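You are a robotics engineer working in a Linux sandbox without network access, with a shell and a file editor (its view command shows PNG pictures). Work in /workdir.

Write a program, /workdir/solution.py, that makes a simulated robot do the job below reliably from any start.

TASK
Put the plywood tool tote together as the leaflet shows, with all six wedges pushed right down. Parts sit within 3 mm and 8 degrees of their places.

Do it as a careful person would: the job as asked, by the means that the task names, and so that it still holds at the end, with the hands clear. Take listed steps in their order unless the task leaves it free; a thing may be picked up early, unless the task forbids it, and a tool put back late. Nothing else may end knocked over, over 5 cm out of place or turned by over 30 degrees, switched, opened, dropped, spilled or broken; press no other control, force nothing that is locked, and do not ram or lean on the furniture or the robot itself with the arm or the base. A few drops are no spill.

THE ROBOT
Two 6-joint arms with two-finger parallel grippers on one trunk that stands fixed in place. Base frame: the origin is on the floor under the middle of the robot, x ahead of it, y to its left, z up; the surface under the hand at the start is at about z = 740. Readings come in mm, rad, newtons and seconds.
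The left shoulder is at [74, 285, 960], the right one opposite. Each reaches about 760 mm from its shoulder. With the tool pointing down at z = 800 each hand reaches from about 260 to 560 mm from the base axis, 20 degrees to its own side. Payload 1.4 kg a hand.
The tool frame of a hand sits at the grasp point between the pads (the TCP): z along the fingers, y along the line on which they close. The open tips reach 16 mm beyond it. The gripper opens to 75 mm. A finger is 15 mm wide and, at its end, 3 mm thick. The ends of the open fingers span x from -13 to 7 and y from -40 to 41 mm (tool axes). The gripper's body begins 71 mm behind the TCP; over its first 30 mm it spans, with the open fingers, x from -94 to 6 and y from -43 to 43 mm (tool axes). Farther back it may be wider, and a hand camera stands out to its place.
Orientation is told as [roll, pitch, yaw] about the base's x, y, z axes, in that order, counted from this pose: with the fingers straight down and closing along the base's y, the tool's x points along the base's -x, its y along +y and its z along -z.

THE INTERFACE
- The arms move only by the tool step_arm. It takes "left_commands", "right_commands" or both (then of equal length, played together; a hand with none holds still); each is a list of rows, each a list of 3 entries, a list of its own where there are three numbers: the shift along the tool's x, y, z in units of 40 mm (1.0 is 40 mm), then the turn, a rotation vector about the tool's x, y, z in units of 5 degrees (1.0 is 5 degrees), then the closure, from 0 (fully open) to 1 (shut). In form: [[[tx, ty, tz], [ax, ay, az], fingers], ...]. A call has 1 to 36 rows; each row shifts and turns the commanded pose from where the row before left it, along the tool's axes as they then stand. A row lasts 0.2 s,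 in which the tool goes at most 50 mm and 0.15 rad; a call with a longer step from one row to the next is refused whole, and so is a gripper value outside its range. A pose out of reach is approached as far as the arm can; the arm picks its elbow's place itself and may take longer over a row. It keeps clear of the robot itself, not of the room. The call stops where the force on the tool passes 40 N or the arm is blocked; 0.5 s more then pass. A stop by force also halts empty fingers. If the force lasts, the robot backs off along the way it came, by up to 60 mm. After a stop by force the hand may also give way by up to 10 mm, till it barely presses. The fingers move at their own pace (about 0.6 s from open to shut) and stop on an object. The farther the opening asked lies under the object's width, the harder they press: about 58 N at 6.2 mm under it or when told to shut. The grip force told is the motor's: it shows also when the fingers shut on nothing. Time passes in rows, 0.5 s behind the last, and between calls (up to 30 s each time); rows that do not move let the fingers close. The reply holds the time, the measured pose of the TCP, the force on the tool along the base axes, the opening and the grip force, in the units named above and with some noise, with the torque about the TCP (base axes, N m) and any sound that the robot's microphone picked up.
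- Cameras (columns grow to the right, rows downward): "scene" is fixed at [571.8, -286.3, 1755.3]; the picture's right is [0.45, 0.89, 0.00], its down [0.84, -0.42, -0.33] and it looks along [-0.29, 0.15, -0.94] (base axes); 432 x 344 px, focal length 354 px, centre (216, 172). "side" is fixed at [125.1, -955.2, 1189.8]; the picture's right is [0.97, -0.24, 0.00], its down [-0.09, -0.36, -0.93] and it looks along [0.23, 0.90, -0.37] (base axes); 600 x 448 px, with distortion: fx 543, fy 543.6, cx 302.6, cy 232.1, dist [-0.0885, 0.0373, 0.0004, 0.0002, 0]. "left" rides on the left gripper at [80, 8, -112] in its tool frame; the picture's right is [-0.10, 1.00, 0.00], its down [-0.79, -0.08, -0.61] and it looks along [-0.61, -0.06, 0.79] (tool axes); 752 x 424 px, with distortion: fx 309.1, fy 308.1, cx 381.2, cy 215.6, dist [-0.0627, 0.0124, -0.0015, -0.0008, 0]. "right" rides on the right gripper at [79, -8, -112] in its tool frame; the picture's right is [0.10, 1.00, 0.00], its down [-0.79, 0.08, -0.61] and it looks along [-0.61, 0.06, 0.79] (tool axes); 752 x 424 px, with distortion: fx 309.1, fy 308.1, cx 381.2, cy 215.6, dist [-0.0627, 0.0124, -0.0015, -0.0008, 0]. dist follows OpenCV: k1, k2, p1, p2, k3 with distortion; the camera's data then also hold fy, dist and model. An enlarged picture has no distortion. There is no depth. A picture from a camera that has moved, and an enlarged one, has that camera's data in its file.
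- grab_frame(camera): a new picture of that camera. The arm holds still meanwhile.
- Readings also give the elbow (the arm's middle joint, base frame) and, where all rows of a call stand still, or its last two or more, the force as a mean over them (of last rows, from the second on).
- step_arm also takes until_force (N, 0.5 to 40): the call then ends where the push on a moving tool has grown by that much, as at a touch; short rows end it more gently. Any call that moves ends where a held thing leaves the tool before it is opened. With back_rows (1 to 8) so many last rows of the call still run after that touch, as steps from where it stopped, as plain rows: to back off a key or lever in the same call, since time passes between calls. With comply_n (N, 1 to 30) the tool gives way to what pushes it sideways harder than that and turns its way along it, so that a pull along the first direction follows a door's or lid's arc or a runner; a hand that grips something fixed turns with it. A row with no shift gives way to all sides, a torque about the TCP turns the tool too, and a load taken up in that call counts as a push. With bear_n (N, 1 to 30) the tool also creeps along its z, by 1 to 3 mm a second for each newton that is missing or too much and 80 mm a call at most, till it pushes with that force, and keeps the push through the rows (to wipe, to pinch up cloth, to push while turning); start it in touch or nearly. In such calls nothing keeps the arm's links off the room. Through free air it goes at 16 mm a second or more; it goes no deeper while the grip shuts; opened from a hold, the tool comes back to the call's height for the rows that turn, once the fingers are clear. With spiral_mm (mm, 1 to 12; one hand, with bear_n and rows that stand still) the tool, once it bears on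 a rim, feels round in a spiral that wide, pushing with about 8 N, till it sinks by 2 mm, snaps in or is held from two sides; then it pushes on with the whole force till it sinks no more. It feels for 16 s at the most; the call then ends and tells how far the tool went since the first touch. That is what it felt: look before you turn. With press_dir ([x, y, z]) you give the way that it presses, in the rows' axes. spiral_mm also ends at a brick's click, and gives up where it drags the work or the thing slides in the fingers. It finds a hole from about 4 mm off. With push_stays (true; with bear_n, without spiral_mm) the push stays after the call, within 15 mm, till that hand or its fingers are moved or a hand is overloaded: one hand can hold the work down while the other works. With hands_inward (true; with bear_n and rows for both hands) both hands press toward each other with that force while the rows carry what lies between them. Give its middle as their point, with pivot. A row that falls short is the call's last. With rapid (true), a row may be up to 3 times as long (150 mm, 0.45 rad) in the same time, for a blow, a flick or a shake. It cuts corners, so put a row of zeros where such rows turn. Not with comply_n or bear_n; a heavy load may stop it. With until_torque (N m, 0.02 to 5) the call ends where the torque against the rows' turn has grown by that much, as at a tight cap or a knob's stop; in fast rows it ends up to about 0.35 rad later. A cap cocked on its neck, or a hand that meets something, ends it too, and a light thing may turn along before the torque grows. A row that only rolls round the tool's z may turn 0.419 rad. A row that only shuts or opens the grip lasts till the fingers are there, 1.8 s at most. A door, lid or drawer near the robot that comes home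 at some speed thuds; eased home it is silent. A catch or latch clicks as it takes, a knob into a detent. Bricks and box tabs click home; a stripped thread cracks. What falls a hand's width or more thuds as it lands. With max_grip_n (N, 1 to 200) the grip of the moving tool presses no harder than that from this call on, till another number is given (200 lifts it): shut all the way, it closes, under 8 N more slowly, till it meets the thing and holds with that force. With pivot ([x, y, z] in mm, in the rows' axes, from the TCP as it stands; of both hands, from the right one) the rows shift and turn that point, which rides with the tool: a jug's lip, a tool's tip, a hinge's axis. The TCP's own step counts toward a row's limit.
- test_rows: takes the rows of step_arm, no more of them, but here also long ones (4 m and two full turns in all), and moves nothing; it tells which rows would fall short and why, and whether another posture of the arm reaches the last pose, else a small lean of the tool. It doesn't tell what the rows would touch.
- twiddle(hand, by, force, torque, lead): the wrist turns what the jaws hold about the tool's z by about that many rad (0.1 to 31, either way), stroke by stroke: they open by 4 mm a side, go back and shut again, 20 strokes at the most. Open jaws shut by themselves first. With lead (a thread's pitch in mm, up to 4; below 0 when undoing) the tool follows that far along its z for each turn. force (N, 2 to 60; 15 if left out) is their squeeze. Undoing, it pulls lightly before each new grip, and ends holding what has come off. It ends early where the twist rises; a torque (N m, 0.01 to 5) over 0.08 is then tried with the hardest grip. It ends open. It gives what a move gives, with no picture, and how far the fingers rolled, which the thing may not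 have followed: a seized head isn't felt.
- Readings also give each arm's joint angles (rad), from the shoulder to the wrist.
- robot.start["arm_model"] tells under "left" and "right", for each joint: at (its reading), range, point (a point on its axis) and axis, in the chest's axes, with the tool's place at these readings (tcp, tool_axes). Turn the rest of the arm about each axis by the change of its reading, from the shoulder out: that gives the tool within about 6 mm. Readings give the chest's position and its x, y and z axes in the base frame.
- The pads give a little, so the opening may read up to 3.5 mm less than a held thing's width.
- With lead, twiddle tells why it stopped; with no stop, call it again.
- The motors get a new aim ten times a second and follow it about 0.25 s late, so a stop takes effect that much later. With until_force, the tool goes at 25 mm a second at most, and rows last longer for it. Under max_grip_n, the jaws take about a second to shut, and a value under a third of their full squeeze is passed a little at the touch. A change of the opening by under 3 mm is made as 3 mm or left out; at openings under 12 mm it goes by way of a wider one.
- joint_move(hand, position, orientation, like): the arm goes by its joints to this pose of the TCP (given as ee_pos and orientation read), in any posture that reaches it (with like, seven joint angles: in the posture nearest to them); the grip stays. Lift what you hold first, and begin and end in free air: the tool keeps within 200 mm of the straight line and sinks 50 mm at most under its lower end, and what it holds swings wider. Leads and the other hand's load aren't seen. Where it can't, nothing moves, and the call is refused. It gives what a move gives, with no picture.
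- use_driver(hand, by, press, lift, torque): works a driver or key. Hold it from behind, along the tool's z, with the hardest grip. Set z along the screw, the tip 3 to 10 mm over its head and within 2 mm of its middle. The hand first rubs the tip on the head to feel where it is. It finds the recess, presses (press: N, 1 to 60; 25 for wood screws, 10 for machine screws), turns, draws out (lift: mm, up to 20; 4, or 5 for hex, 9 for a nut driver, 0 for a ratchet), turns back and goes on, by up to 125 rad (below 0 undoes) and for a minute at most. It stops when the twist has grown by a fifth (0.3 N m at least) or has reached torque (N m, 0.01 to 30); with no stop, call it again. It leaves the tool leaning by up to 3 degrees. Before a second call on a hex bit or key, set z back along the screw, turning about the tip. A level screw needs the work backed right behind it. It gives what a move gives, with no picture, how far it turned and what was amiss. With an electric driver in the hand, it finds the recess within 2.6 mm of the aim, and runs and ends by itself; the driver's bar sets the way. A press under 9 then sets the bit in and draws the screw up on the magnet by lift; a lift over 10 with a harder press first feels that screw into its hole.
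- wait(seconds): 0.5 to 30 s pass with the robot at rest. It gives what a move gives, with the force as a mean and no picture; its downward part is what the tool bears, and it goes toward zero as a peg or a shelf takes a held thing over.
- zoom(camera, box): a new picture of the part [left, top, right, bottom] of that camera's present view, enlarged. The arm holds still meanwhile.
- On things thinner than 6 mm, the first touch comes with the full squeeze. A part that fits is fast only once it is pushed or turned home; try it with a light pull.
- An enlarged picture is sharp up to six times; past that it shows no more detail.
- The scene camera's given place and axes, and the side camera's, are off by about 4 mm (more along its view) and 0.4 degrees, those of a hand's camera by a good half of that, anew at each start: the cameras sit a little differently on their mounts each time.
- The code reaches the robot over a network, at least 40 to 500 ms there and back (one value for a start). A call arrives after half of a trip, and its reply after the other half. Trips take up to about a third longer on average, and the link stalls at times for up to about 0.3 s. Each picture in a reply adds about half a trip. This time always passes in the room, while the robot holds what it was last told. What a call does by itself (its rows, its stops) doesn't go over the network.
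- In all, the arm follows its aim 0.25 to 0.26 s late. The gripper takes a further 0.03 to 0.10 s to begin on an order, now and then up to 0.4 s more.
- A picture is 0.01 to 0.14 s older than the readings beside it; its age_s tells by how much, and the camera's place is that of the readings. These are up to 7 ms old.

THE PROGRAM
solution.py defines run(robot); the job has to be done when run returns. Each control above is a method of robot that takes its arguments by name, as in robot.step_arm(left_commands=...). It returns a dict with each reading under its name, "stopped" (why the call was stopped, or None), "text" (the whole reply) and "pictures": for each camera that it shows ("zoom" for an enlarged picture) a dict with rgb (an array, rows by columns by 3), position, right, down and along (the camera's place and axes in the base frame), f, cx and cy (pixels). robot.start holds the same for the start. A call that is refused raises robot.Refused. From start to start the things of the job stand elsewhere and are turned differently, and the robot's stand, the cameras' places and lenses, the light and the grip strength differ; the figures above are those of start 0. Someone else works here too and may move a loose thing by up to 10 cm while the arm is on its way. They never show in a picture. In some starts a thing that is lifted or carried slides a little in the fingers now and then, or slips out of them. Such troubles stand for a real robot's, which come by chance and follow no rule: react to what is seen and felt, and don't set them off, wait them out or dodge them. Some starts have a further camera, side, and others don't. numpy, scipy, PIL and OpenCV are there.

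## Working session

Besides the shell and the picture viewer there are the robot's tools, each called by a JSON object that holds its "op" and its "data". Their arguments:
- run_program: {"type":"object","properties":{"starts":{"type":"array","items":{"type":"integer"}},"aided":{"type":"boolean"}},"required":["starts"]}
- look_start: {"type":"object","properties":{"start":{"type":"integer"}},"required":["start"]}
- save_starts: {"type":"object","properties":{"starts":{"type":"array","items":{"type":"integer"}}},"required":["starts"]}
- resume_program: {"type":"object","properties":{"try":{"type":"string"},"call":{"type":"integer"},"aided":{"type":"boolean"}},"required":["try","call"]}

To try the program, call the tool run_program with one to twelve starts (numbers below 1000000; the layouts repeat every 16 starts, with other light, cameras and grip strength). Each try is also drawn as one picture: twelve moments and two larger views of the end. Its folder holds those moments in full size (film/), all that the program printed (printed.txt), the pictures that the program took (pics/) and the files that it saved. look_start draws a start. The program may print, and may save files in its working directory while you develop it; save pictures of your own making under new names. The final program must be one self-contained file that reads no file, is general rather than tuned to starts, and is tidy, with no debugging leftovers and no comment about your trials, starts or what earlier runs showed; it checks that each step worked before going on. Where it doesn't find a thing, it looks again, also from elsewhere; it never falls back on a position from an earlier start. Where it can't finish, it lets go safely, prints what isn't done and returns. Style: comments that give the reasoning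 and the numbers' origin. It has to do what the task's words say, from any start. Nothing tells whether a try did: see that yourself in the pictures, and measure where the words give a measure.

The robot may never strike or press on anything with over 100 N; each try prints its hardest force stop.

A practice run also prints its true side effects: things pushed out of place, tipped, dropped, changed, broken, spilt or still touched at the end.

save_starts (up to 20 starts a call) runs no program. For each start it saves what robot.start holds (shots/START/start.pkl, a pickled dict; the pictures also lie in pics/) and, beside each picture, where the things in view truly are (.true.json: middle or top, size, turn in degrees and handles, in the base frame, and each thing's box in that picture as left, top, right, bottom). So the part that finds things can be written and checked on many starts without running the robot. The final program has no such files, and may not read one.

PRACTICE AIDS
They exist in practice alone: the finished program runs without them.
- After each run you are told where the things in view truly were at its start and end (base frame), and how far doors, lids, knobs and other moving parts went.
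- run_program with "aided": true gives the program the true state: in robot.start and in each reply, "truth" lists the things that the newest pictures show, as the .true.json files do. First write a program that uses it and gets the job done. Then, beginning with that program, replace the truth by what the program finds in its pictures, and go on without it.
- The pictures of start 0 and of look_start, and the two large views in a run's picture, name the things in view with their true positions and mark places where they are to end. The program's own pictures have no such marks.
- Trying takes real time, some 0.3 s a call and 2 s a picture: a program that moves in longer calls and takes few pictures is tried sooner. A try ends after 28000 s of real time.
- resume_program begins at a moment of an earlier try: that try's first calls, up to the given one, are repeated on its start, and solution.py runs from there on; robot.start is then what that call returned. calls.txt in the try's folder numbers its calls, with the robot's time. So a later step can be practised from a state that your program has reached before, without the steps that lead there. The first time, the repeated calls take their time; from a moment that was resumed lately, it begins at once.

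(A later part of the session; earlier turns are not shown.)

```bash
cd /workdir; cat src/i_plan.py
```

```text
# ---------------------------------------------------------------------------
# Choosing a hand and a grasp
# ---------------------------------------------------------------------------

# T is the hand in the part's frame and width the part's between the pads; come and span are the same
# before the fingers shut. They come and go wider than the part by gape. Depth is the way from where
# the fingertips first pass the part.
GRASP = np.dtype([("T", float, (4, 4)), ("width", float), ("come", float, (4, 4)), ("span", float),
                  ("gape", float), ("depth", float), ("cost", float)])


def pinches(shape, tips, axis, width, leans, cost, down=-Z, gape=16.0):
    """Grasps that close along axis with the fingertips at one of the tips, turned about that axis
    by leans (degrees) from the direction down. Those are left out where the part is in the hand's way."""
    grasps = []
    for tip, lean, y in itertools.product(np.array(tips, float), leans, (axis, -axis)):
        z = rot(axis * lean * DEG) @ down
        backs = np.arange(160.0)
        depth = backs[shape.distance(tip - np.outer(backs, z)) < 5].max()
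        T = pose(tip - FINGERTIP * z, np.c_[cross(y, z), y, z])
        grasps.append((T, width, T, width, gape, depth, cost(tip, lean)))
    grasps = np.array(grasps, GRASP)
    centres, radii = hand_balls(width + 2.0, len(grasps))
    room = shape.distance(carried(grasps["T"], centres).reshape(-1, 3)).reshape(len(grasps), -1) - 1.2 * radii
    return grasps[room.min(1) > 0.5]


def bar_grasps(axis, width, down, depth, rolls):
    """Far out the hand can only point outward, so it may come rolled round the bar. The shutting
    pads roll the bar flat, unless they come within some 13 degrees of its diagonal."""
    flat = pinches(BAR, [x * X + depth * down for x in (-124, 124)], axis, width, range(-60, 61, 10),
                   lambda tip, lean: abs(lean) / 100 + 0.2 - depth / 30, down)
    grasps, rolls = np.tile(flat, len(rolls)), np.repeat(rolls, len(flat)) * DEG
    grasps["come"][:, :3] = Rotation.from_rotvec(np.outer(rolls, X)).as_matrix() @ grasps["T"][:, :3]
    grasps["span"] = width * np.cos(rolls) + (36 - width) * np.abs(np.sin(rolls))
    grasps["cost"] += 2 * np.abs(rolls)
    return grasps


def edge_grasps(shape, xs, z, axis, width, gape):
    return np.concatenate([pinches(shape, [(x, 2 * s, z) for x in xs], axis, width, range(-50, 51, 10),
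                                   lambda tip, lean: abs(lean) / 60 + abs(tip[0]) / 150 + 3 / gape, s * Y, gape) for s in (1, -1)])


def backed(hands, way):
    """Hand poses drawn back along the fingers."""
    hands = hands.copy()
    hands[..., :3, 3] -= np.asarray(way)[..., None] * hands[..., :3, 2]
    return hands


def upright(tip, lean):
    return tip[2] / 60 + abs(tip[0]) / 60 + abs(lean) / 100


# The fingertips touch first, so they are put near the line of the push that seats the part.
GRASPS = {
    FLOOR: pinches(FLOOR, [(x, y, 24) for x in (-131, 131) for y in (-TENON_Y, TENON_Y)], Y, 26, range(-60, 61, 10),
                   lambda tip, lean: abs(lean) / 100),
    END: pinches(END, [(0, 0, z) for z in (70, 85, 100)], Y, 9, range(-50, 51, 10), upright),
    # Far out the hand has to lean out of a side's plane; it then holds the tooth between the two upper slots.
    SIDE: np.concatenate([pinches(SIDE, [(x, 0, z) for x in (-60, 0, 60) for z in (22, 32)], Y, 9, range(-60, 61, 10), upright),
                          pinches(SIDE, [(0, 0, 39)], X, 56.6, range(-55, 56, 5), lambda tip, lean: 1.2 + abs(lean) / 50, gape=5.5)]),
    DIVIDER: pinches(DIVIDER, [(0, 0, 22), (0, 0, 32)], Y, 9, range(-60, 61, 10), upright),
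    BAR: np.concatenate([bar_grasps(Y, 20, -Z, 6, [0, -13, 13, -26, 26]), bar_grasps(Y, 20, -Z, 1, [0]),
                         bar_grasps(Z, 16, Y, 6, [-22, -30, -38]), bar_grasps(Z, 16, -Y, 6, [22, 30, 38])]),
    WEDGE: np.concatenate([pinches(WEDGE, [(x, 0, z) for x in (-3, 0, 3) for z in (10, 16)], Y, 16, range(-100, 101, 5),
                                   lambda tip, lean: tip[2] / 30 + abs(tip[0]) / 10),
                           pinches(WEDGE, [(0, y, z) for y in (-3, 0, 3) for z in (10, 16)], X, 12, range(-130, 131, 5),
                                   lambda tip, lean: tip[2] / 30 + abs(tip[1]) / 10)] +
                          # One that lies close to something may have to be taken by either end of its head.
                          [pinches(WEDGE, [(0, 0, 3), (0, 0, 23)], axis, width, [s * a for s in (1, -1) for a in range(70, 131, 10)],
                                   lambda tip, lean: 1.2) for axis, width in ((Y, 16), (X, 12))])}
# A part that lies flat is taken by its edges, 2.5 mm over the table, and then passed to the other hand.
# Where it is too wide for that, a finger goes into a slot or a mortise.
EDGE_GRASPS = {
    END: np.concatenate([edge_grasps(END, (-30, 30), 11.6, Z, 23.2, 8), edge_grasps(END, (-70.25, 70.25), 80, X, 19.5, 5.5)]),
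    SIDE: np.concatenate([edge_grasps(SIDE, (-75, -55, 0, 55, 75), 27, Z, 54, 16), edge_grasps(SIDE, [0], 43, X, 56.6, 5.5),
                          edge_grasps(SIDE, (-115.25, 115.25), 11, X, 11.5, 5.5)]),
    DIVIDER: np.concatenate([edge_grasps(DIVIDER, (-40, 40), 27, Z, 54, 16), edge_grasps(DIVIDER, (-66.25, 66.25), 11, X, 11.5, 5.5)]),
    BAR: edge_grasps(BAR, (-80, 0, 80), 0, Z, 16, 16)}
HOVER = 35.0    # how far from the part they wait for the first look

# For each kind of seat: the part's points that have to meet their openings, the mm left to go
# at each such meeting, and the newtons that push it home, try after try.
JOINTS = {"end": ([(-TENON_Y, 0, 30), (TENON_Y, 0, 30)], [38], (5, 7, 8)),
          "wedge": ([(0, 0, -SHANK)], [SHANK], (12, 18, 26)),
          "side": ([(-END_X, 0, 0), (END_X, 0, 0)], [54, 27], (4, 8, 14)),
          "divider": ([(-SIDE_Y, 0, 0), (SIDE_Y, 0, 0)], [54, 27], (4, 8, 14)),
          "bar": ([(138, 0, 0)], [247, 38], (0, 0, 0, 0, 0)),
          "block": ([(0, 0, -SHANK)], [SHANK], (2, 5)),
          "holder": ([(-30, 0, 0), (30, 0, 0)], [16], (2, 5)),
          "rest": ([(-70, 0, 0), (70, 0, 0)], [0], (1.5,)),
          "table": ([(0, 0, 0)], [0], (1.5,))}
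# A part may go in askew, which gains the arm 4 mm of reach a degree, and be let go before it
# binds. The height that it turns about; then degrees of tilt and of yaw, and the mm left to go.
WEDGE_ASKEW = (-5, [(tilt, yaw, min(abs(tilt) + 1.3 * abs(yaw), 14) * (abs(tilt) > 3 or yaw != 0))
                    for tilt in (-3, 0, 3, 6, 9, 12) for yaw in (0, -4, 4, -8, 8)])
ASKEW = {"wedge": WEDGE_ASKEW, "block": WEDGE_ASKEW, "bar": (0, [(0, 0, 0), (2, 0, 0), (4, 0, 0)]),
         "rest": (0, [(0, 0, 0), (0, 0, 4)] + [(s * tilt, 0, tilt / 8) for tilt in (13, 26, 35) for s in (1, -1)])}
# What the ends sweep as they go on, with room for the hands, in the floor's frame.
BUILDING_ROOM = Shape([box(-200, 200, -100, 100, 0, 150)])


class Seat:
    """Where a part belongs on a body, and the straight way (in that body's axes) by which it gets there."""

    def __init__(self, kind, shape, on, local, way=-Z, left=0.0, cost=0.0):
        self.kind, self.shape, self.on, self.local, self.way = kind, shape, on, local, way
        keys, self.gates, self.pushes = JOINTS[kind]
        self.keys = np.array(keys, float) * (np.sign(local[:3, 0] @ way) if kind == "bar" else 1)
        self.depth, self.left, self.cost = self.gates[0], left, cost
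        self.part, self.tries = None, 0

    def is_done(self):
        return self.part is not None and self.part.home is not None

    def aside(self):
        """Where a part waits beside its way in: an end clear of the table, a wedge clear of the end."""
        return 8.0 * Z * (self.kind == "end") + 6 * np.sign(self.local[0, 3]) * self.on.T[:3, 0] * (self.kind == "wedge")

    def facing(self, part):
        """The seat, straight, for the part the way round that it is."""
        return max(self.ways()[:2], key=lambda way: np.trace(way.at()[:3, :3].T @ part.T[:3, :3]))

    def direction(self):
        return self.on.T[:3, :3] @ self.way

    def at(self, short=0.0):
        return shifted(self.on.T @ self.local, -short * self.direction())

    def ways(self):
        """The seat with the part either way round, straight first and then ever more askew."""
        height, options = ASKEW.get(self.kind, (0, [(0, 0, 0)]))
        outward = np.sign(self.on.T[0, 1]) * X      # turning about this swings the part's foot away from the robot
        ways = []
        for tilt, yaw, left in options:
            turn = (outward * tilt + Z * yaw) * DEG
            T = twisted(self.local, np.r_[0, 0, 0, turn], apply(self.local, height * Z))
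            cost = abs(tilt) / (5 if self.depth else 20) + abs(yaw) / 4 + 0.5 * bool(left)
            way = rot(turn) @ self.way if self.depth else self.way
            ways += [Seat(self.kind, self.shape, self.on, T @ half, way, left, cost) for half in (np.eye(4), HALF_TURN)]
        return sorted(ways, key=lambda way: way.cost)


class Planner(Survey):
    def strain(self, arm, hands, opening, bodies, allow):
        """How ill each hand pose suits the arm: near 0 with room all round, infinite where it doesn't fit.
        The margins that are asked for shrink as allow goes from 0 to 1."""
        cost = np.full(len(hands), np.inf)
        q = arm.reach(hands)
        left = spare(q) / DEG
        able = left > 5 - 4 * allow
        if able.any():
            centres, radii = arm.balls(q[able], np.broadcast_to(opening, len(hands))[able], load=False)
            # The fingertips are placed by sight; farther from them, errors of angle add up.
            need = 1.2 + 0.06 * norm(centres - carried(hands[able], FINGERTIP * Z[None]), axis=2)
            room = (clearance(centres, radii, bodies) - np.minimum(need, 14)).min(1)
            cost[able] = np.where(room > -2.5 * allow, np.exp(-np.maximum(room, -3) / 4), np.inf) + 1.5 * np.exp(-(left[able] - 5) / 10)
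        return cost

    def rate(self, arm, stages, bodies, allow=0.0):
        """The worst strain over the stages, each hand poses and openings."""
        worst = np.zeros(len(stages[0][0]))
        for hands, opening in stages:
            k = np.isfinite(worst)
            if k.any():
                worst[k] = np.maximum(worst[k], self.strain(arm, hands[k], np.broadcast_to(opening, len(k))[k], bodies, allow))
        return worst

    def is_blind(self, arm, hands, point, bodies):
        """At which of the hand poses the bodies hide the point from the hand's camera."""
        return ~unhidden(point, (hands @ arm.camera.local)[:, :3, 3], bodies)

    def rate_taking(self, arm, part, grasps, allow=0.0):
        hands, wide = part.T @ grasps["come"], grasps["span"] + grasps["gape"]
        stages = [(backed(hands, share * (grasps["depth"] + HOVER)), wide) for share in (0, 1, 0.33, 0.67)]
        stages += [(shifted(hands, up * Z), grasps["width"]) for up in (15, 30)]
        bodies = self.obstacles(arm, [part], other=False)
        costs = self.rate(arm, stages, bodies, allow)
        if part.shape is WEDGE:     # it is small enough to be hidden altogether
            costs += sum(2.5 * self.is_blind(arm, poses, apply(part.T, 16 * Z) + 4 * Z, bodies) for poses, _ in stages[:2])
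        return costs

    def rate_seating(self, arm, part, way, grasps, allow=0.0):
        hands = way.at(way.left) @ grasps["T"]
        stages = [(backed(hands, share * (grasps["depth"] + 15)), grasps["width"] + grasps["gape"]) for share in (0, 1, 0.5)]
        stages += [(way.at(short) @ grasps["T"], grasps["width"]) for short in np.linspace(way.left, way.depth + 15, 4)[1:]]
        bodies = self.obstacles(arm, [part], other=False)
        costs = self.rate(arm, stages, bodies, allow)
        if way.kind in ("wedge", "block"):
            # The camera should see the tip over its hole; within 20 degrees of the wedge's axis the head hides it.
            over = way.at(SHANK + 6)
            eyes = (grasps["T"] @ arm.camera.local)[:, :3, 3] + SHANK * Z
            costs += 1.5 * self.is_blind(arm, over @ grasps["T"], apply(over, -SHANK * Z), bodies)
            costs += 0.6 * (eyes[:, 2] > np.cos(20 * DEG) * norm(eyes, axis=1))
        if way.kind == "bar":       # it is pushed from its rear end, and in a grip in which it can't roll
            costs[(grasps["T"][:, 0, 3] * way.keys[0, 0] > 0) | (grasps["span"] > grasps["width"] + 3.5)] = np.inf
        return 1.5 * costs + way.cost

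    def shunning(self, arm, hands):
        """A cost for hand poses within some 50 mm and 20 degrees of one at which a move has failed."""
        costs = np.zeros(len(hands))
        for T in arm.failures:
            squared_angle = 3 - (hands[:, :3, :3] * T[:3, :3]).sum((1, 2))
            costs += 2.5 * np.exp(-(norm(hands[:, :3, 3] - T[:3, 3], axis=1) / 50) ** 2 - squared_angle / (20 * DEG) ** 2)
        return costs

    def plan(self, parts, seats, allow=0.0):
        """For each part and seat that one grip can join: cost, arm, grasp, and the way into the seat."""
        plans, grasps = {}, GRASPS[seats[0].shape] if seats else None
        takings = [np.array([self.rate_taking(arm, part, grasps, allow) + self.shunning(arm, part.T @ grasps["come"]) for part in parts])
                   + grasps["cost"] for arm in self.arms] if parts and seats else []
        for seat in seats:
            for way in seat.ways():
                for arm, taking in zip(self.arms, takings):
                    # Grasps that can't better any plan so far are not rated.
                    best = np.array([plans.get((part, seat), (np.inf,))[0] for part in parts])
                    able = (taking + way.cost + 0.5 < np.minimum(best, best.min() + 3)[:, None]).any(0)
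                    if able.any():
                        costs = (taking[:, able] + self.rate_seating(arm, parts[0], way, grasps[able], allow) +
                                 self.shunning(arm, way.at() @ grasps["T"][able]))
                        for part, row, least in zip(parts, costs, best):
                            if row.min() < least:
                                plans[part, seat] = (row.min(), arm, grasps[able][row.argmin()], way)
        return plans

    def hole_seats(self):
        return [Seat("block", WEDGE, self.block, inv(self.block.T) @ T) for T in self.free_holes()]

    def seats(self):
        """The leaflet's steps 2 to 7; within a step the order is free, and the bar may go in from either end."""
        floor, across = self.floor, rot(Z * np.pi / 2)
        return [[Seat("end", END, floor, pose((s * END_X, 0, 0), across), -s * X) for s in (1, -1)],
                [Seat("wedge", WEDGE, floor, pose((s * HOLE_X, t * TENON_Y, DECK_Z))) for s in (1, -1) for t in (1, -1)],
                [Seat("side", SIDE, floor, pose((0, s * SIDE_Y, DECK_Z))) for s in (-1, 1)],
                [Seat("divider", DIVIDER, floor, pose((s * DIVIDER_X, 0, DECK_Z), across)) for s in (1, -1)],
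                [Seat("bar", BAR, floor, pose((0, 0, WINDOW_Z)), s * X) for s in (1, -1)],
                [Seat("wedge", WEDGE, self.bar, pose((s * HOLE_X, 0, 8))) for s in (1, -1)]]

    def spare_parts(self, shape):
        return [part for part in self.of(shape) if not any(seat.part is part for step in self.steps for seat in step)]

    def open_seats(self):
        """What is left of the first step that isn't done."""
        for step in self.steps:
            todo = [seat for seat in step if not seat.is_done()]
            if len(todo) > (step[0].kind == "bar"):
                return todo
        return []

    def rest_seats(self):
        """Places to lay the bar down: on the table, or on its rest."""
        places = [Body("table", None, T) for T in self.clearings(BAR, LIES[BAR][:1])[:25]]
        return [Seat("rest", BAR, place, np.eye(4)) for place in places] + [Seat("rest", BAR, self.rest, pose(27 * Z))]

    def table_seats(self, lies):
        return [Seat("table", WEDGE, Body("table"), T) for T in self.clearings(WEDGE, lies)[:90]]

    def clearings(self, shape, lies):
        """Poses on the table that are well away from all else and from the tote to come."""
        low, high = self.table_top
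        places = self.random.uniform((*low, -np.pi), (600, high[1], np.pi), (int(25 * shape.radius), 3))
        poses = np.array([pose((x, y, TABLE + height), rot(Z * yaw) @ R)
                          for (x, y, yaw), (R, height) in zip(places, itertools.cycle(lies))])
        points = carried(poses, shape.outline[::3])
        bodies = self.things + [self.trunk, Body("", BUILDING_ROOM, self.floor.T)]
        room = clearance(points, np.zeros(points.shape[1]), bodies, table=False).min(1)
        return poses[(room > 25) & ((points[..., :2] > low) & (points[..., :2] < high)).all((1, 2))]

    def places_to_lay(self, shape):
        """Lists of places where a part can be put down and taken anew, the safer ones first."""
        if shape is WEDGE:
            return [self.hole_seats(), self.table_seats(WEDGE_LIES[:1]), self.table_seats(WEDGE_LIES[1:])]
        if shape is BAR:
            return [self.rest_seats()]
        return [[Seat("holder", shape, holder, pose((along * (shape.high[0] - 48), y, 9)))       # both ribs still hold it
                 for holder, y, along in itertools.product(self.of(HOLDER), HOLDER_SLOTS.values(), (0, -1, 1))
                 if not any(panel.parent is holder and abs(panel.local[1, 3] - y) < 20 for panel in self.things)]]

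    def plan_among(self, things, *arguments):
        """The plans that there would be if these things stood on the bench."""
        now, self.things = self.things, things
        try:
            return self.plan(*arguments)
        finally:
            self.things = now

    def by_way_of(self, parts, stops, seats, allow, things):
        """The first of two moves that bring a part to one of the seats, with a change of grip at one of the stops."""
        moves, tried = [], set()
        for (part, stop), plan in sorted(self.plan(parts, stops, allow).items(), key=lambda item: item[1][0]):
            if stop not in tried and len(moves) < 4 and len(tried) < 30:
                tried.add(stop)
                others = [thing for thing in things if thing is not part]
                onward = self.plan_among(others, [Body(part.name, part.shape, stop.at())], seats, allow)
                moves += [(plan[0] + min(o[0] for o in onward.values()), (part, stop) + plan)] if onward else []
        return min(moves, key=lambda move: move[0])[1] if moves else None

    def meeting(self, arm, part, lie, seats):
        """Where the arm, with the part at that pose in its hand, can pass it to the other hand in a grip
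        that suits one of the seats: the arm's angles, the other's grasp and the seat. Or None."""
        other, grasps = arm.other, GRASPS[part.shape]
        seating = np.array([np.min([self.rate_seating(other, part, way, grasps) for way in seat.ways()], 0) for seat in seats])
        able = np.isfinite(seating.min(0))
        grasps, seating = grasps[able], seating[:, able]

        def costs():
            hands, wide = arm.hand.T @ lie @ grasps["come"], grasps["span"] + grasps["gape"]
            stages = [(backed(hands, share * (grasps["depth"] + HOVER)), wide) for share in (0, 1)] + [(shifted(hands, 30 * Z), wide)]
            rated = self.rate(other, stages, self.obstacles(other, [part], other=False)) + seating.min(0) + grasps["cost"]
            giver = arm.bodies + [Body("", body.shape, shifted(body.T, -50 * arm.hand.T[:3, 2])) for body in (arm.hand, arm.stalk)]
            for (poses, _), least in zip(stages, (12, 25)):
                k = np.isfinite(rated)
                if k.any():
                    room = clearance(*other.balls(other.reach(poses[k]), wide[k]), giver, 40, table=False).min(1)
                    rated[k] += np.where(room > least, np.exp((least - room) / 8), np.inf)
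            return rated + self.shunning(other, hands)

        # Between the shoulders, and so high that the part clears the tote whichever way it hangs.
        middles = self.random.uniform((280, -100, TABLE + 280), (480, 100, TABLE + 380), (3000, 3))
        poses = np.tile(np.eye(4), (len(middles), 1, 1))
        poses[:, :3, :3] = Rotation.from_quat(self.random.normal(size=(len(middles), 4))).as_matrix()
        poses[:, :3, 3] = middles - poses[:, :3, :3] @ part.shape.middle
        options = arm.reach(poses @ inv(lie))
        bodies = self.obstacles(arm, [part], other=False)
        q = self.best_of(arm, options[spare(options) > 15 * DEG], lambda qs: self.room(arm, qs, bodies) > 25,
                         lambda: costs().min(), 100) if able.any() else None
        if q is None:
            return None
        arm.show(q)
        k = costs().argmin()
        arm.show(arm.q, arm.aim - arm.q)
        return q, grasps[k], seats[seating[:, k].argmin()]

    def passing_move(self, parts, seats, allow):
        """A move that takes a part only to pass it on; it has no way into the seat."""
        grasps = np.concatenate([GRASPS[parts[0].shape], EDGE_GRASPS[parts[0].shape]])
        for part, arm in itertools.product(parts, self.arms):
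            costs = self.rate_taking(arm, part, grasps, allow) + grasps["cost"] + self.shunning(arm, part.T @ grasps["come"])
            for k in np.argsort(costs + self.random.uniform(0, 1, len(costs)))[:6]:     # the chance gives them variety
                meeting = costs[k] < np.inf and self.meeting(arm, part, inv(grasps["T"][k]), seats)
                if meeting:
                    return part, meeting[2], costs[k], arm, grasps[k], None
        return None

    def tidying_move(self, allow):
        """Loose wedges go into their block first: there they are out of the ends' way, can't be knocked over,
        and stand as the seats want them. The bar is moved while it can be reached, if the tote will hide it."""
        wedges = [w for w in self.spare_parts(WEDGE) if w.parent is not self.block and w is not self.waiting]
        holes = self.hole_seats()
        plans = self.plan(wedges, holes, allow)
        if plans:
            key = min(plans, key=lambda k: plans[k][0])
            return key + plans[key]
        # One that lies badly is laid down at a better angle, from where it goes into a hole or at least onto its tip.
        move = wedges and (self.by_way_of(wedges, self.table_seats(WEDGE_LIES), holes, allow, self.things) or
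                           self.by_way_of(wedges, self.table_seats(WEDGE_LIES[1:]), self.table_seats(WEDGE_LIES[:1])[:30], allow, self.things))
        if move or any(seat.part for seat in self.steps[0]):
            return move
        later = [Body("", seat.shape, seat.local, seat.on) for step in self.steps[:4] for seat in step]
        later += [thing for thing in self.things if thing.shape not in (END, SIDE, DIVIDER)]
        if not self.plan_among(later, [self.bar], self.steps[4], allow):
            return self.by_way_of([self.bar], self.rest_seats(), self.steps[4], allow, later)
        return None

    def building_move(self, allow):
        todo = self.open_seats()
        parts = self.spare_parts(todo[0].shape)
        plans = self.plan(parts, todo, allow)
        # A change of grip comes first if without it a seat would get no part, or a part that is needed no seat.
        bare = [seat for seat in todo if not any((part, seat) in plans for part in parts)]
        idle = [part for part in parts if not any((part, seat) in plans for seat in todo)]
        if not plans or (len(parts) == len(todo) and (bare or idle)):
            move, places = None, self.places_to_lay(todo[0].shape)
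            for stops in places:
                move = move or self.by_way_of(idle or parts, stops, bare or todo, allow, self.things)
            if todo[0].shape is not WEDGE:      # a wedge is too small for two hands
                move = move or self.passing_move(idle or parts, bare or todo, allow)
                lying = [part for part in parts if part.T[2, 2] < 0.7]
                move = move or (self.passing_move(lying, places[0], allow) if lying else None)
            self.waiting = move and move[0]
            if move or not plans:
                return move
        if todo[0].kind == "bar":
            key = min(plans, key=lambda k: plans[k][0])
        else:
            # Of the best way to share the parts out, the hardest move comes first, while there is most room.
            shares = min(itertools.permutations(parts, len(todo)),
                         key=lambda share: sum(plans.get(key, (20,))[0] for key in zip(share, todo)))
            key = max((key for key in zip(shares, todo) if key in plans), key=lambda k: plans[k][0])
        return key + plans[key]

    def next_move(self):
        """Part, seat, cost, arm, grasp and way. Narrower margins are taken only where the full ones give nothing."""
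        for kind_of_move, allow in itertools.product((self.tidying_move, self.building_move), (0.0, 0.6)):
            move = kind_of_move(allow)
            if move:
                return move
        raise Trouble(f"no hand can bring a {self.open_seats()[0].kind} to its place")
```

```bash
cd /workdir; cat src/j_work.py
```

```text
# ---------------------------------------------------------------------------
# Taking a part and setting it in
# ---------------------------------------------------------------------------

IN_PLANE = np.array([1, 0, 1, 0, 1, 0])     # the pads square a part up; only these ways can it lie off between them


def offsets(part, way, up=0.0):
    """How far the part's key points lie short of their seat, and how they lie beside the way there."""
    gaps = apply(way.at(), way.keys) + up * Z - apply(part.T, way.keys)
    short = gaps @ way.direction()
    return short, gaps - np.outer(short, way.direction())


class Worker(Planner):
    # Seeing the part

    def views(self, arm, part, eyes, points, whole, get):
        """Pictures for placing a part: a wedge needs an enlarged one, the other parts fill the view as it is."""
        pictures = [get(arm.camera)] if whole or part.shape is not WEDGE else []
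        if part.shape is WEDGE:
            pictures.append(get(arm.camera, corners_of([part]), 32))
        return pictures + [get(eye, points, 45) for eye in eyes]

    def place(self, pictures, part, guesses):
        """Fits all that is in view. The part has few edges beside the rest, so it also gets a search of its own
        from each guess (a pose on its parent and its looseness). Later ones have to do clearly better; the second
        is tried only if the first isn't good, and the rest only if both are poor."""
        part.local, basis = guesses[0]
        fit = self.fit(pictures, {part: basis}, 3)
        best = joint = (fit.seen(part)[1] + 0.03, part.local)
        for k, (part.local, looseness) in enumerate(guesses):
            count, share = Fit(pictures, [part], self.hiders(), {part: looseness}, 4).seen(part)
            best = max(best, (share * (count > 0.6 * fit.seen(part)[0]) - 0.07 * min(k, 2), part.local), key=lambda b: b[0])
            if k < 2 and (best[0] > 0.8 - 0.2 * k or fit.seen(part)[0] < 12):
                break
        part.local = best[1]
        return fit if best is joint else self.fit(pictures, {part: basis / 3}, 1)

    def is_plausible(self, fit, bodies):
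        """Where things are right, 60 % or more of their edges are found, and elsewhere some 30 %."""
        count, share = fit.seen(*bodies)
        return count < 12 or share > 0.42

    def check_seen(self, fit, bodies, name):
        if not self.is_plausible(fit, bodies):
            raise Trouble(f"the {name} is not where it should be")

    def sight(self, arm, part, whole):
        """Places the hand and a part that it is about to take."""
        play = ((0.6, 0.4, 0.3), (1, 1, 2)) if part.shape is WEDGE else ((1, 0.3, 0), (0.1, 0, 0.2))
        pictures = self.views(arm, part, [], None, whole, self.picture)
        fit = self.fit(pictures, {part: loose(*play, part.T)} if part.parent and part.home is None else {}, 3)
        if part.shape is WEDGE and not self.is_plausible(fit, [part]):
            self.lose(part)
        self.check_seen(fit, [part], part.name)

    def in_hand(self, arm, slip):
        """How a held part may lie between the pads: it slides by slip mm and swings about the fingertips.
        The bar, held by two edges, may also have rolled a little."""
        part = arm.held
        basis = loose((slip, 0.3, slip), (0.6, 1.5 * slip, 0.7), arm.hand.T, apply(arm.hand.T, FINGERTIP * Z) - part.T[:3, 3])
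        return np.hstack([basis, loose(0, (2 * slip, 0, 0), part.T)]) if arm.holds_by_edges() else basis

    def watch(self, arm, eyes=(), points=None, whole=False, slip=0.8):
        """Places the held part and what is round it, by the hand's own camera and the other eyes."""
        part, meant = arm.held, arm.grasp["T"]
        if not arm.has_hold():
            raise Trouble(f"the {part.name} has slipped out")
        off = difference(inv(arm.lie @ meant), np.eye(4))
        local = arm.lie if part.shape is BAR else inv(meant @ twisted(np.eye(4), off * IN_PLANE))
        pictures = self.views(arm, part, eyes, points, whole, self.picture)
        # It may have slid down between the pads, or swung about the fingertips.
        down, wide = unit(arm.hand.T[2, :3] * (-1, 0, -1)), self.in_hand(arm, 5)
        moves = [np.r_[mm * down, 0, 0, 0] for mm in (0, 12, 22, 32, 42)] + [np.r_[0, 0, 0, Y * a * DEG] for a in (-45, -22, 22, 45)]
        fit = self.place(pictures, part, [(local, self.in_hand(arm, slip))] + [(twisted(local, move, FINGERTIP * Z), wide) for move in moves])
        # The hand's own camera gives the same picture each time, with the same error in depth, which mustn't add up.
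        if eyes or norm(apply(part.local, part.shape.corners) - apply(local, part.shape.corners), axis=1).max() > 2:
            arm.lie = part.local
        say("     in hand", (difference(inv(part.local @ meant), np.eye(4)) / SHIFT_TURN).round(1), fit.seen(part))
        return fit

    def inspect(self, arm, part, seat, eyes=()):
        """Places a part that has been let go, as it was left or in its seat. Returns whether it is right in."""
        way = seat.facing(part)
        if arm is None:
            arm = max(self.arms, key=lambda a: a.sign * part.T[1, 3] - 1000 * bool(a.held))
            self.hand_view(arm, apply(part.T, part.shape.outline), 150 + part.shape.radius)
        gap = min(norm(way.at()[:3, 3] - part.T[:3, 3]), 20)
        basis = loose(1 + np.abs(way.direction()) * gap / 3, 1.5 + gap / 3)
        points = self.focus(way, part, 0)
        if sum(self.count_seen(p, part) for p in self.views(arm, part, eyes, points, False, self.imagined)) < 20:
            self.hand_view(arm, apply(part.T, part.shape.outline), 150)
        pictures = self.views(arm, part, eyes, points, False, self.picture)
        seated = way.local if part.parent else way.at()
        fit = self.place(pictures, part, [(part.local, basis), (seated, loose(1, 1.5))])
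        short, beside = offsets(part, way)
        say("   left at", short.round(1), (beside @ way.on.T[:3, :3]).round(1).tolist(),
            (difference(part.T, way.at())[3:] @ way.on.T[:3, :3] / DEG).round(1), fit.seen(part))
        if not fit.agrees([part], 10, 0.42):
            self.lose(part)
            raise Trouble(f"the {part.name} hasn't stayed where it was put")
        if part.parent is None:     # one picture tells its height badly, but it lies on the table
            part.T = twisted(way.at(), difference(part.T, way.at()) * (1, 1, 0, 0, 0, 1))
        # Well within the task's 3 mm and 8 degrees; a wedge has to be down to what a picture can tell.
        return (short.max() < (1.0 if part.shape is WEDGE else 1.8) and short.min() > -3 and
                norm(beside, axis=1).max() < 2.8 and norm(difference(part.T, way.at())[3:]) < 6 * DEG)

    def focus(self, way, part, gate):
        """What an enlarged picture has to show of the part and its seat."""
        keys = np.vstack([apply(way.at(short), way.keys) for short in (gate - 16, gate + 10)])
        return np.vstack([keys - 40 * Z, keys + 25 * Z]) if part.shape is BAR else np.vstack([keys, corners_of([part])])

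    # Taking

    def make_room(self, arm, hands):
        """Sends the other arm away if it is near any of these poses."""
        angles = np.array([arm.angles(T) for T in hands])
        if not arm.other.busy and self.room(arm, angles, arm.other.bodies, table=False).min() < 28:
            self.park(arm.other)

    def withdraw(self, arm):
        """Takes the hand out of a tight place, by the way that was noted on going in."""
        way_out, arm.way_out, arm.busy = arm.way_out, None, False
        if way_out is not None:
            if arm.push.any():
                arm.relax()
            must(arm.line(way_out, 10, 0.5))

    def close_on(self, arm, part, grasp):
        """Brings the open fingers round the part, by sight, and shuts them."""
        def hand(back=0.0):
            return backed(part.T @ grasp["come"], back)

        def slip():
            return inv(hand(back)) @ arm.hand.T

        def miss():
            return np.abs((apply(slip(), FINGERTIP * Z) - FINGERTIP * Z) / (2.0, 1.5, 2.5)).max()

        arm.opening, arm.grasp = grasp["span"] + grasp["gape"], grasp.copy()
        arm.grasp["T"], arm.grasp["width"] = grasp["come"], grasp["span"]
        arm.failures.append(hand())     # till it has worked
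        self.make_room(arm, [hand(), hand(grasp["depth"])])
        self.travel(arm, arm.angles(hand(grasp["depth"] + HOVER)))
        self.sight(arm, part, True)
        if self.rate_taking(arm, part, np.array([grasp]), 1.0)[0] == np.inf:
            raise Trouble(f"the {part.name} can't be taken as planned")
        arm.way_out = hand(grasp["depth"] + HOVER)
        must(arm.line(hand(grasp["depth"] + 3), 15, 1.0, 3))
        self.sight(arm, part, False)
        for back in [grasp["depth"] + 3, 0] if grasp["gape"] < 10 else [0]:       # fingers that enter slots are lined up first
            for _ in range(2):
                must(arm.settle(hand(back), miss))
                self.sight(arm, part, False)
                say("take miss", round(miss(), 2), difference(slip(), np.eye(4)) / SHIFT_TURN)
                if miss() < 1.2:
                    break
        arm.lie = inv(grasp["come"] @ twisted(np.eye(4), difference(slip(), np.eye(4)) * IN_PLANE))
        arm.set_opening(0)
        say("gap", arm.gap)
        if part.shape is BAR:
            arm.follow_roll()
        if not arm.has_hold():
            arm.set_opening(grasp["span"] + grasp["gape"])
            self.doubted.add(part)
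            raise Trouble(f"the fingers have missed the {part.name}")
        arm.failures.pop()

    def take(self, arm, part, grasp, lift):
        self.close_on(arm, part, grasp)
        part.parent, part.local, part.home = arm.hand, arm.lie, None
        arm.held, arm.way_out = part, None
        if lift:
            must(arm.line(shifted(arm.hand.T, lift * Z), 6, 0.6))
        self.watch(arm, slip=1.0 if grasp["span"] == grasp["width"] else 2.0)

    # Setting in

    def best_way(self, arm, seat):
        """The way into the seat that suits the part as it really lies in the hand, or None."""
        grasp = np.array([arm.grasp])
        grasp["T"], grasp["span"] = inv(arm.held.local), grasp["width"] + 4 * arm.holds_by_edges()
        for allow in (0.0, 1.0):
            best = (np.inf, None)
            for way in seat.ways():
                if way.cost < best[0]:
                    best = min(best, (self.rate_seating(arm, arm.held, way, grasp, allow)[0], way), key=lambda b: b[0])
            if best[1]:
                return best[1]
        return None

    def bring(self, arm, seat):
        """Carries the held part to just before its seat, with a look from higher up on the way in case
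        someone has moved things. Returns the way in, or None if there is none with this grip."""
        def waiting(way, up):
            return shifted(way.at(way.depth + 15), up * Z + (1 + up / 20) * way.aside()) @ inv(arm.held.local)

        way = self.best_way(arm, seat)
        if way is None or seat.part is arm.held:        # the latter is in its seat already, but not right in
            return way
        self.make_room(arm, [waiting(way, 0), way.at(way.left) @ inv(arm.held.local)])
        for up in (60, 85, 40):
            q = arm.reach(waiting(way, up), 2)
            if spare(q) > 0 and self.room(arm, q, self.obstacles(arm, other=False))[0] > 15:
                self.travel(arm, q)
                self.check_seen(self.watch(arm, whole=True), self.group(seat.on), seat.on.name)
                way = self.best_way(arm, seat)
                break
        if way:
            self.travel(arm, arm.angles(waiting(way, 0)))
            arm.way_out = waiting(way, 0)
        return way

    def footholds(self, arm, margin):
        """Angles that have the shut fingertips 18 mm over the floor, between its feet. Room between
        the ends is scarce, so the poses with the best margin(angles) are varied over a few rounds."""
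        low, high = np.array([(-np.pi, 0, -np.pi, -60, -48), (np.pi, 60 * DEG, np.pi, 60, 48)])
        numbers = self.random.uniform(low, high, (1500, 5))
        for _ in range(4):
            azimuth, lean, spin, x, y = numbers.T
            T = np.tile(np.eye(4), (len(x), 1, 1))
            T[:, :3, :3] = Rotation.from_euler("ZYZ", np.c_[azimuth, np.pi - lean, spin]).as_matrix()
            T[:, :3, 3] = apply(self.floor.T, np.c_[x, y, np.full(len(x), DECK_Z + 18)])
            q = arm.reach(backed(T, FINGERTIP))
            able = spare(q) > 10 * DEG
            if not able.any():
                return q[able]
            q, margins = q[able], margin(q[able])
            best = numbers[able][np.argsort(-np.minimum(margins, 4))[:40]]
            numbers = np.clip(np.repeat(best, 8, 0) + self.random.normal(0, 0.04 * (high - low), (8 * len(best), 5)), low - (9, 0, 9, 0, 0), high + (9, 0, 9, 0, 0))
        return q

    def helper_for(self, arm, way, gate):
        """Brings the other hand to where its camera best shows how the held part meets the gate. For an end
        it also holds the floor down, which is too light to stay put. Returns the further cameras to use."""
        part, other, holds = arm.held, arm.other, way.kind == "end"
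        across = np.eye(3) - 0.7 * np.outer(way.direction(), way.direction())

        def doubt():
            pictures = self.views(arm, part, [other.camera], self.focus(way, part, gate), True, self.imagined)
            shown = self.in_view(pictures)
            fit = Fit(pictures, shown, self.hiders(), self.freedoms(pictures, shown, {part: self.in_hand(arm, 2)}), 0)
            spreads = fit.doubt_between(part, way.on, apply(part.T, way.keys), fit.foreseen())
            return np.sqrt(np.linalg.eigvalsh(across @ spreads @ across).max())

        def margin(qs):
            centres, radii = other.balls(qs, other.opening)
            apart = clearance(centres, radii, ghosts, 50, table=False).min(1)
            return np.minimum(clearance(centres, radii, bodies).min(1) - (11 if holds else 25), (apart - 30) / 2)

        if way.kind not in ("end", "side", "divider", "bar", "wedge"):     # the other seats are roomy
            return []
        ghosts = []     # the working arm all along its way
        for short in np.linspace(way.left, gate + 15, 2 + int(gate / 80)):
            arm.show(arm.angles(way.at(short) @ inv(part.local)))
            ghosts += [Body("", body.shape, body.T) for body in arm.bodies + [part]]
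        arm.show(arm.q, arm.aim - arm.q)
        bodies, other.opening = self.obstacles(other), 0 if holds else 75
        middle = self.focus(way, part, gate).mean(0)
        options = self.footholds(other, margin) if holds else self.viewpoints(other, middle, 200, 460, 15)
        q = self.best_of(other, options, lambda qs: margin(qs) > 0, lambda: 8 * doubt(), 20)
        if q is None:
            say("no helper")
            self.park(other)
            return [self.scene]
        self.travel(other, q)
        self.fit([self.picture(other.camera)], tries=3)
        say("doubt with other", doubt())
        if holds:
            height = apply(inv(self.floor.T), apply(other.hand.T, FINGERTIP * Z))[2] - DECK_Z
            other.busy, other.way_out = True, shifted(other.hand.T, 8 * Z)
            down = shifted(other.hand.T, -height * Z)
            must(other.line(down, 6))
            must(other.line(down, force=-14 * Z, shake=0.5, calm=3))
        return [other.camera]

    def feed(self, arm, way):
        """Lines the held part up before each gate, eases it through, and pushes it home. Returns the further cameras used."""
        part = arm.held
        up = 4.0 * (way.kind == "end")      # an end is lined up clear of the table, where nothing drags it
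        lead = 3.5 * (way.kind in ("end", "bar"))       # a tongue may still stick on its chamfer

        def hand(short, aside=0.0 * Z):
            return shifted(way.at(short), aside) @ inv(part.local)

        def miss():
            beside = offsets(part, way, up)[1] * (1, 1, 0.3 if up else 1)
            return norm(beside, axis=1).max() / (1.6 if part.shape in (BAR, END) else 1.2)

        def look(gate, whole=False):
            fit = self.watch(arm, eyes, self.focus(way, part, gate), whole)
            self.check_seen(fit, [part], part.name)
            self.check_seen(fit, self.group(way.on), way.on.name)
            short, beside = offsets(part, way)
            arm.way_out = shifted(arm.hand.T, way.aside() - max(way.depth + 18 - short.min(), 0) * way.direction())
            say("   at", short.round(1), (beside @ way.on.T[:3, :3]).round(1).tolist(),
                (difference(part.T, way.at())[3:] @ way.on.T[:3, :3] / DEG).round(1), "bias", (arm.bias / DEG).round(1))
            return short.max()

        def push(short, newtons, aside=0.0 * Z, pace=4):
            point = apply(way.at(short), way.keys).mean(0)
            must(arm.line(hand(short, aside), pace, 1.0, 3, newtons * way.direction() - 3 * Z * bool(up), point))

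        def passes(gate):
            for _ in range(3):
                must(arm.settle(hand(gate + 5.5, up * Z), miss))
                look(gate)
                if miss() < 1:
                    break
            if up:
                must(arm.line(hand(gate + 7, -1.5 * Z), 3, 0.8, 2))
                push(gate + 7, 0)
                push(gate - 14, 4)
            else:
                push(gate - lead - 7, 0, pace=3)
            aside = np.zeros(3)
            for radius in (2.5, 3.5, 5):
                if look(gate) < gate - lead - 2.5:
                    return True
                # It has met the rim. Pressed on lightly, it is slid toward the opening and round it.
                aside = np.clip(aside + offsets(part, way)[1].mean(0), -6, 6)
                push(gate - lead - 1, 2.5, aside)
                must(arm.stir(way.direction(), radius))
                say("   stirred", radius, aside.round(1))
            return look(gate) < gate - lead - 2.5

        arm.busy = True
        gates = [gate for gate in way.gates if way.left + 3 < gate < offsets(part, way)[0].max() + 6]
        eyes = self.helper_for(arm, way, (gates + [0])[0])
        look((gates + [0])[0], True)
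        for gate in gates:
            if way.kind == "bar" and gate != gates[0]:
                # Borne on the window's sill, the bar adds more to the tote's hold on the table than to its drag.
                for short in np.linspace(gates[0] - 15, gate + 20, 5)[1:]:
                    must(arm.line(hand(short, -3 * Z), 8, 0.8, 1))
                    if look(gates[0]) > short + 20:
                        raise Trouble("the bar drags the tote along")
                eyes = self.helper_for(arm, way, gate)
                look(gate)
            if not any(passes(gate) for _ in range(3)):
                raise Trouble(f"the {part.name} doesn't go in")
        beyond = 0.0
        for newtons in [0] if way.left else way.pushes:
            push(way.left - beyond, newtons)
            short = look(0)
            if (-0.8 if part.shape is BAR else -np.inf) < short < 0.8:
                break
            beyond += short * (part.shape is BAR)       # it has no stop, and friction holds it back
        arm.relax()
        if way.depth and short > way.gates[-1] - 2.5:
            raise Trouble(f"the {part.name} isn't far enough in to be let go")
        return eyes

    def release(self, arm):
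        arm.held, arm.way_out = None, backed(arm.hand.T, arm.grasp["depth"] + 15)
        arm.set_opening(arm.grasp["width"] + arm.grasp["gape"])
        self.withdraw(arm)

    def press(self, part, seat, newtons):
        """Presses the middle of the part's top down with shut fingertips. Returns the arm that did, if one can."""
        way, top = seat.facing(part), np.array([0, 0, part.shape.high[2]])
        turns = Rotation.from_euler("ZYZ", self.random.uniform((-np.pi, 130 * DEG, -np.pi), (np.pi, np.pi, np.pi), (900, 3))).as_matrix()
        # Leaning fingertips touch with the lowest side of their 12 x 6 mm end.
        touch = np.c_[np.tanh(-4 * turns[:, 2, :2]) * (5, 2.5) - (0.7, 0), np.full(len(turns), FINGERTIP)]

        def hands(T, up):
            poses = np.tile(np.eye(4), (len(turns), 1, 1))
            poses[:, :3, :3], poses[:, :3, 3] = turns, apply(T, top) + up * Z - (turns @ touch[..., None])[..., 0]
            return poses

        costs = []
        for arm in self.arms:
            stages = [(hands(way.at(), 3), 0.0), (hands(part.T, 25), 0.0)]
            costs.append(self.rate(arm, stages, self.obstacles(arm, [part], other=False), 0.3) + 3 * (1 + turns[:, 2, 2]) +
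                         0.1 * np.nan_to_num(travel_time(arm.reach(stages[1][0]), arm.q)))
        which, k = np.unravel_index(np.argmin(costs), (2, len(turns)))
        if costs[which][k] == np.inf:
            return None
        arm = self.arms[which]
        say("PRESS", arm.side, newtons, "lean", round(angle_between(turns[k, :, 2], -Z) / DEG), round(costs[which][k], 1))
        arm.opening = 0
        self.make_room(arm, [hands(part.T, 0)[k]])
        self.travel(arm, arm.angles(hands(part.T, 25)[k]))
        self.inspect(arm, part, seat)
        arm.way_out, over = hands(part.T, 30)[k], hands(part.T, 5)[k]
        must(arm.settle(over, lambda: norm((arm.hand.T @ (*touch[k], 1) - over @ (*touch[k], 1))[:2]) / 1.5))
        must(arm.line(hands(part.T, 0)[k], 3, 0.8))
        goal = way.at(max(offsets(part, way)[0].mean() - 15, 0))       # on a part that is stuck, each mm more adds 0.6 N
        for force in (2, newtons):
            must(arm.line(hands(goal, 0)[k], 4, 0.8, 3, -force * Z, apply(goal, top)))
        self.withdraw(arm)
        return arm
```

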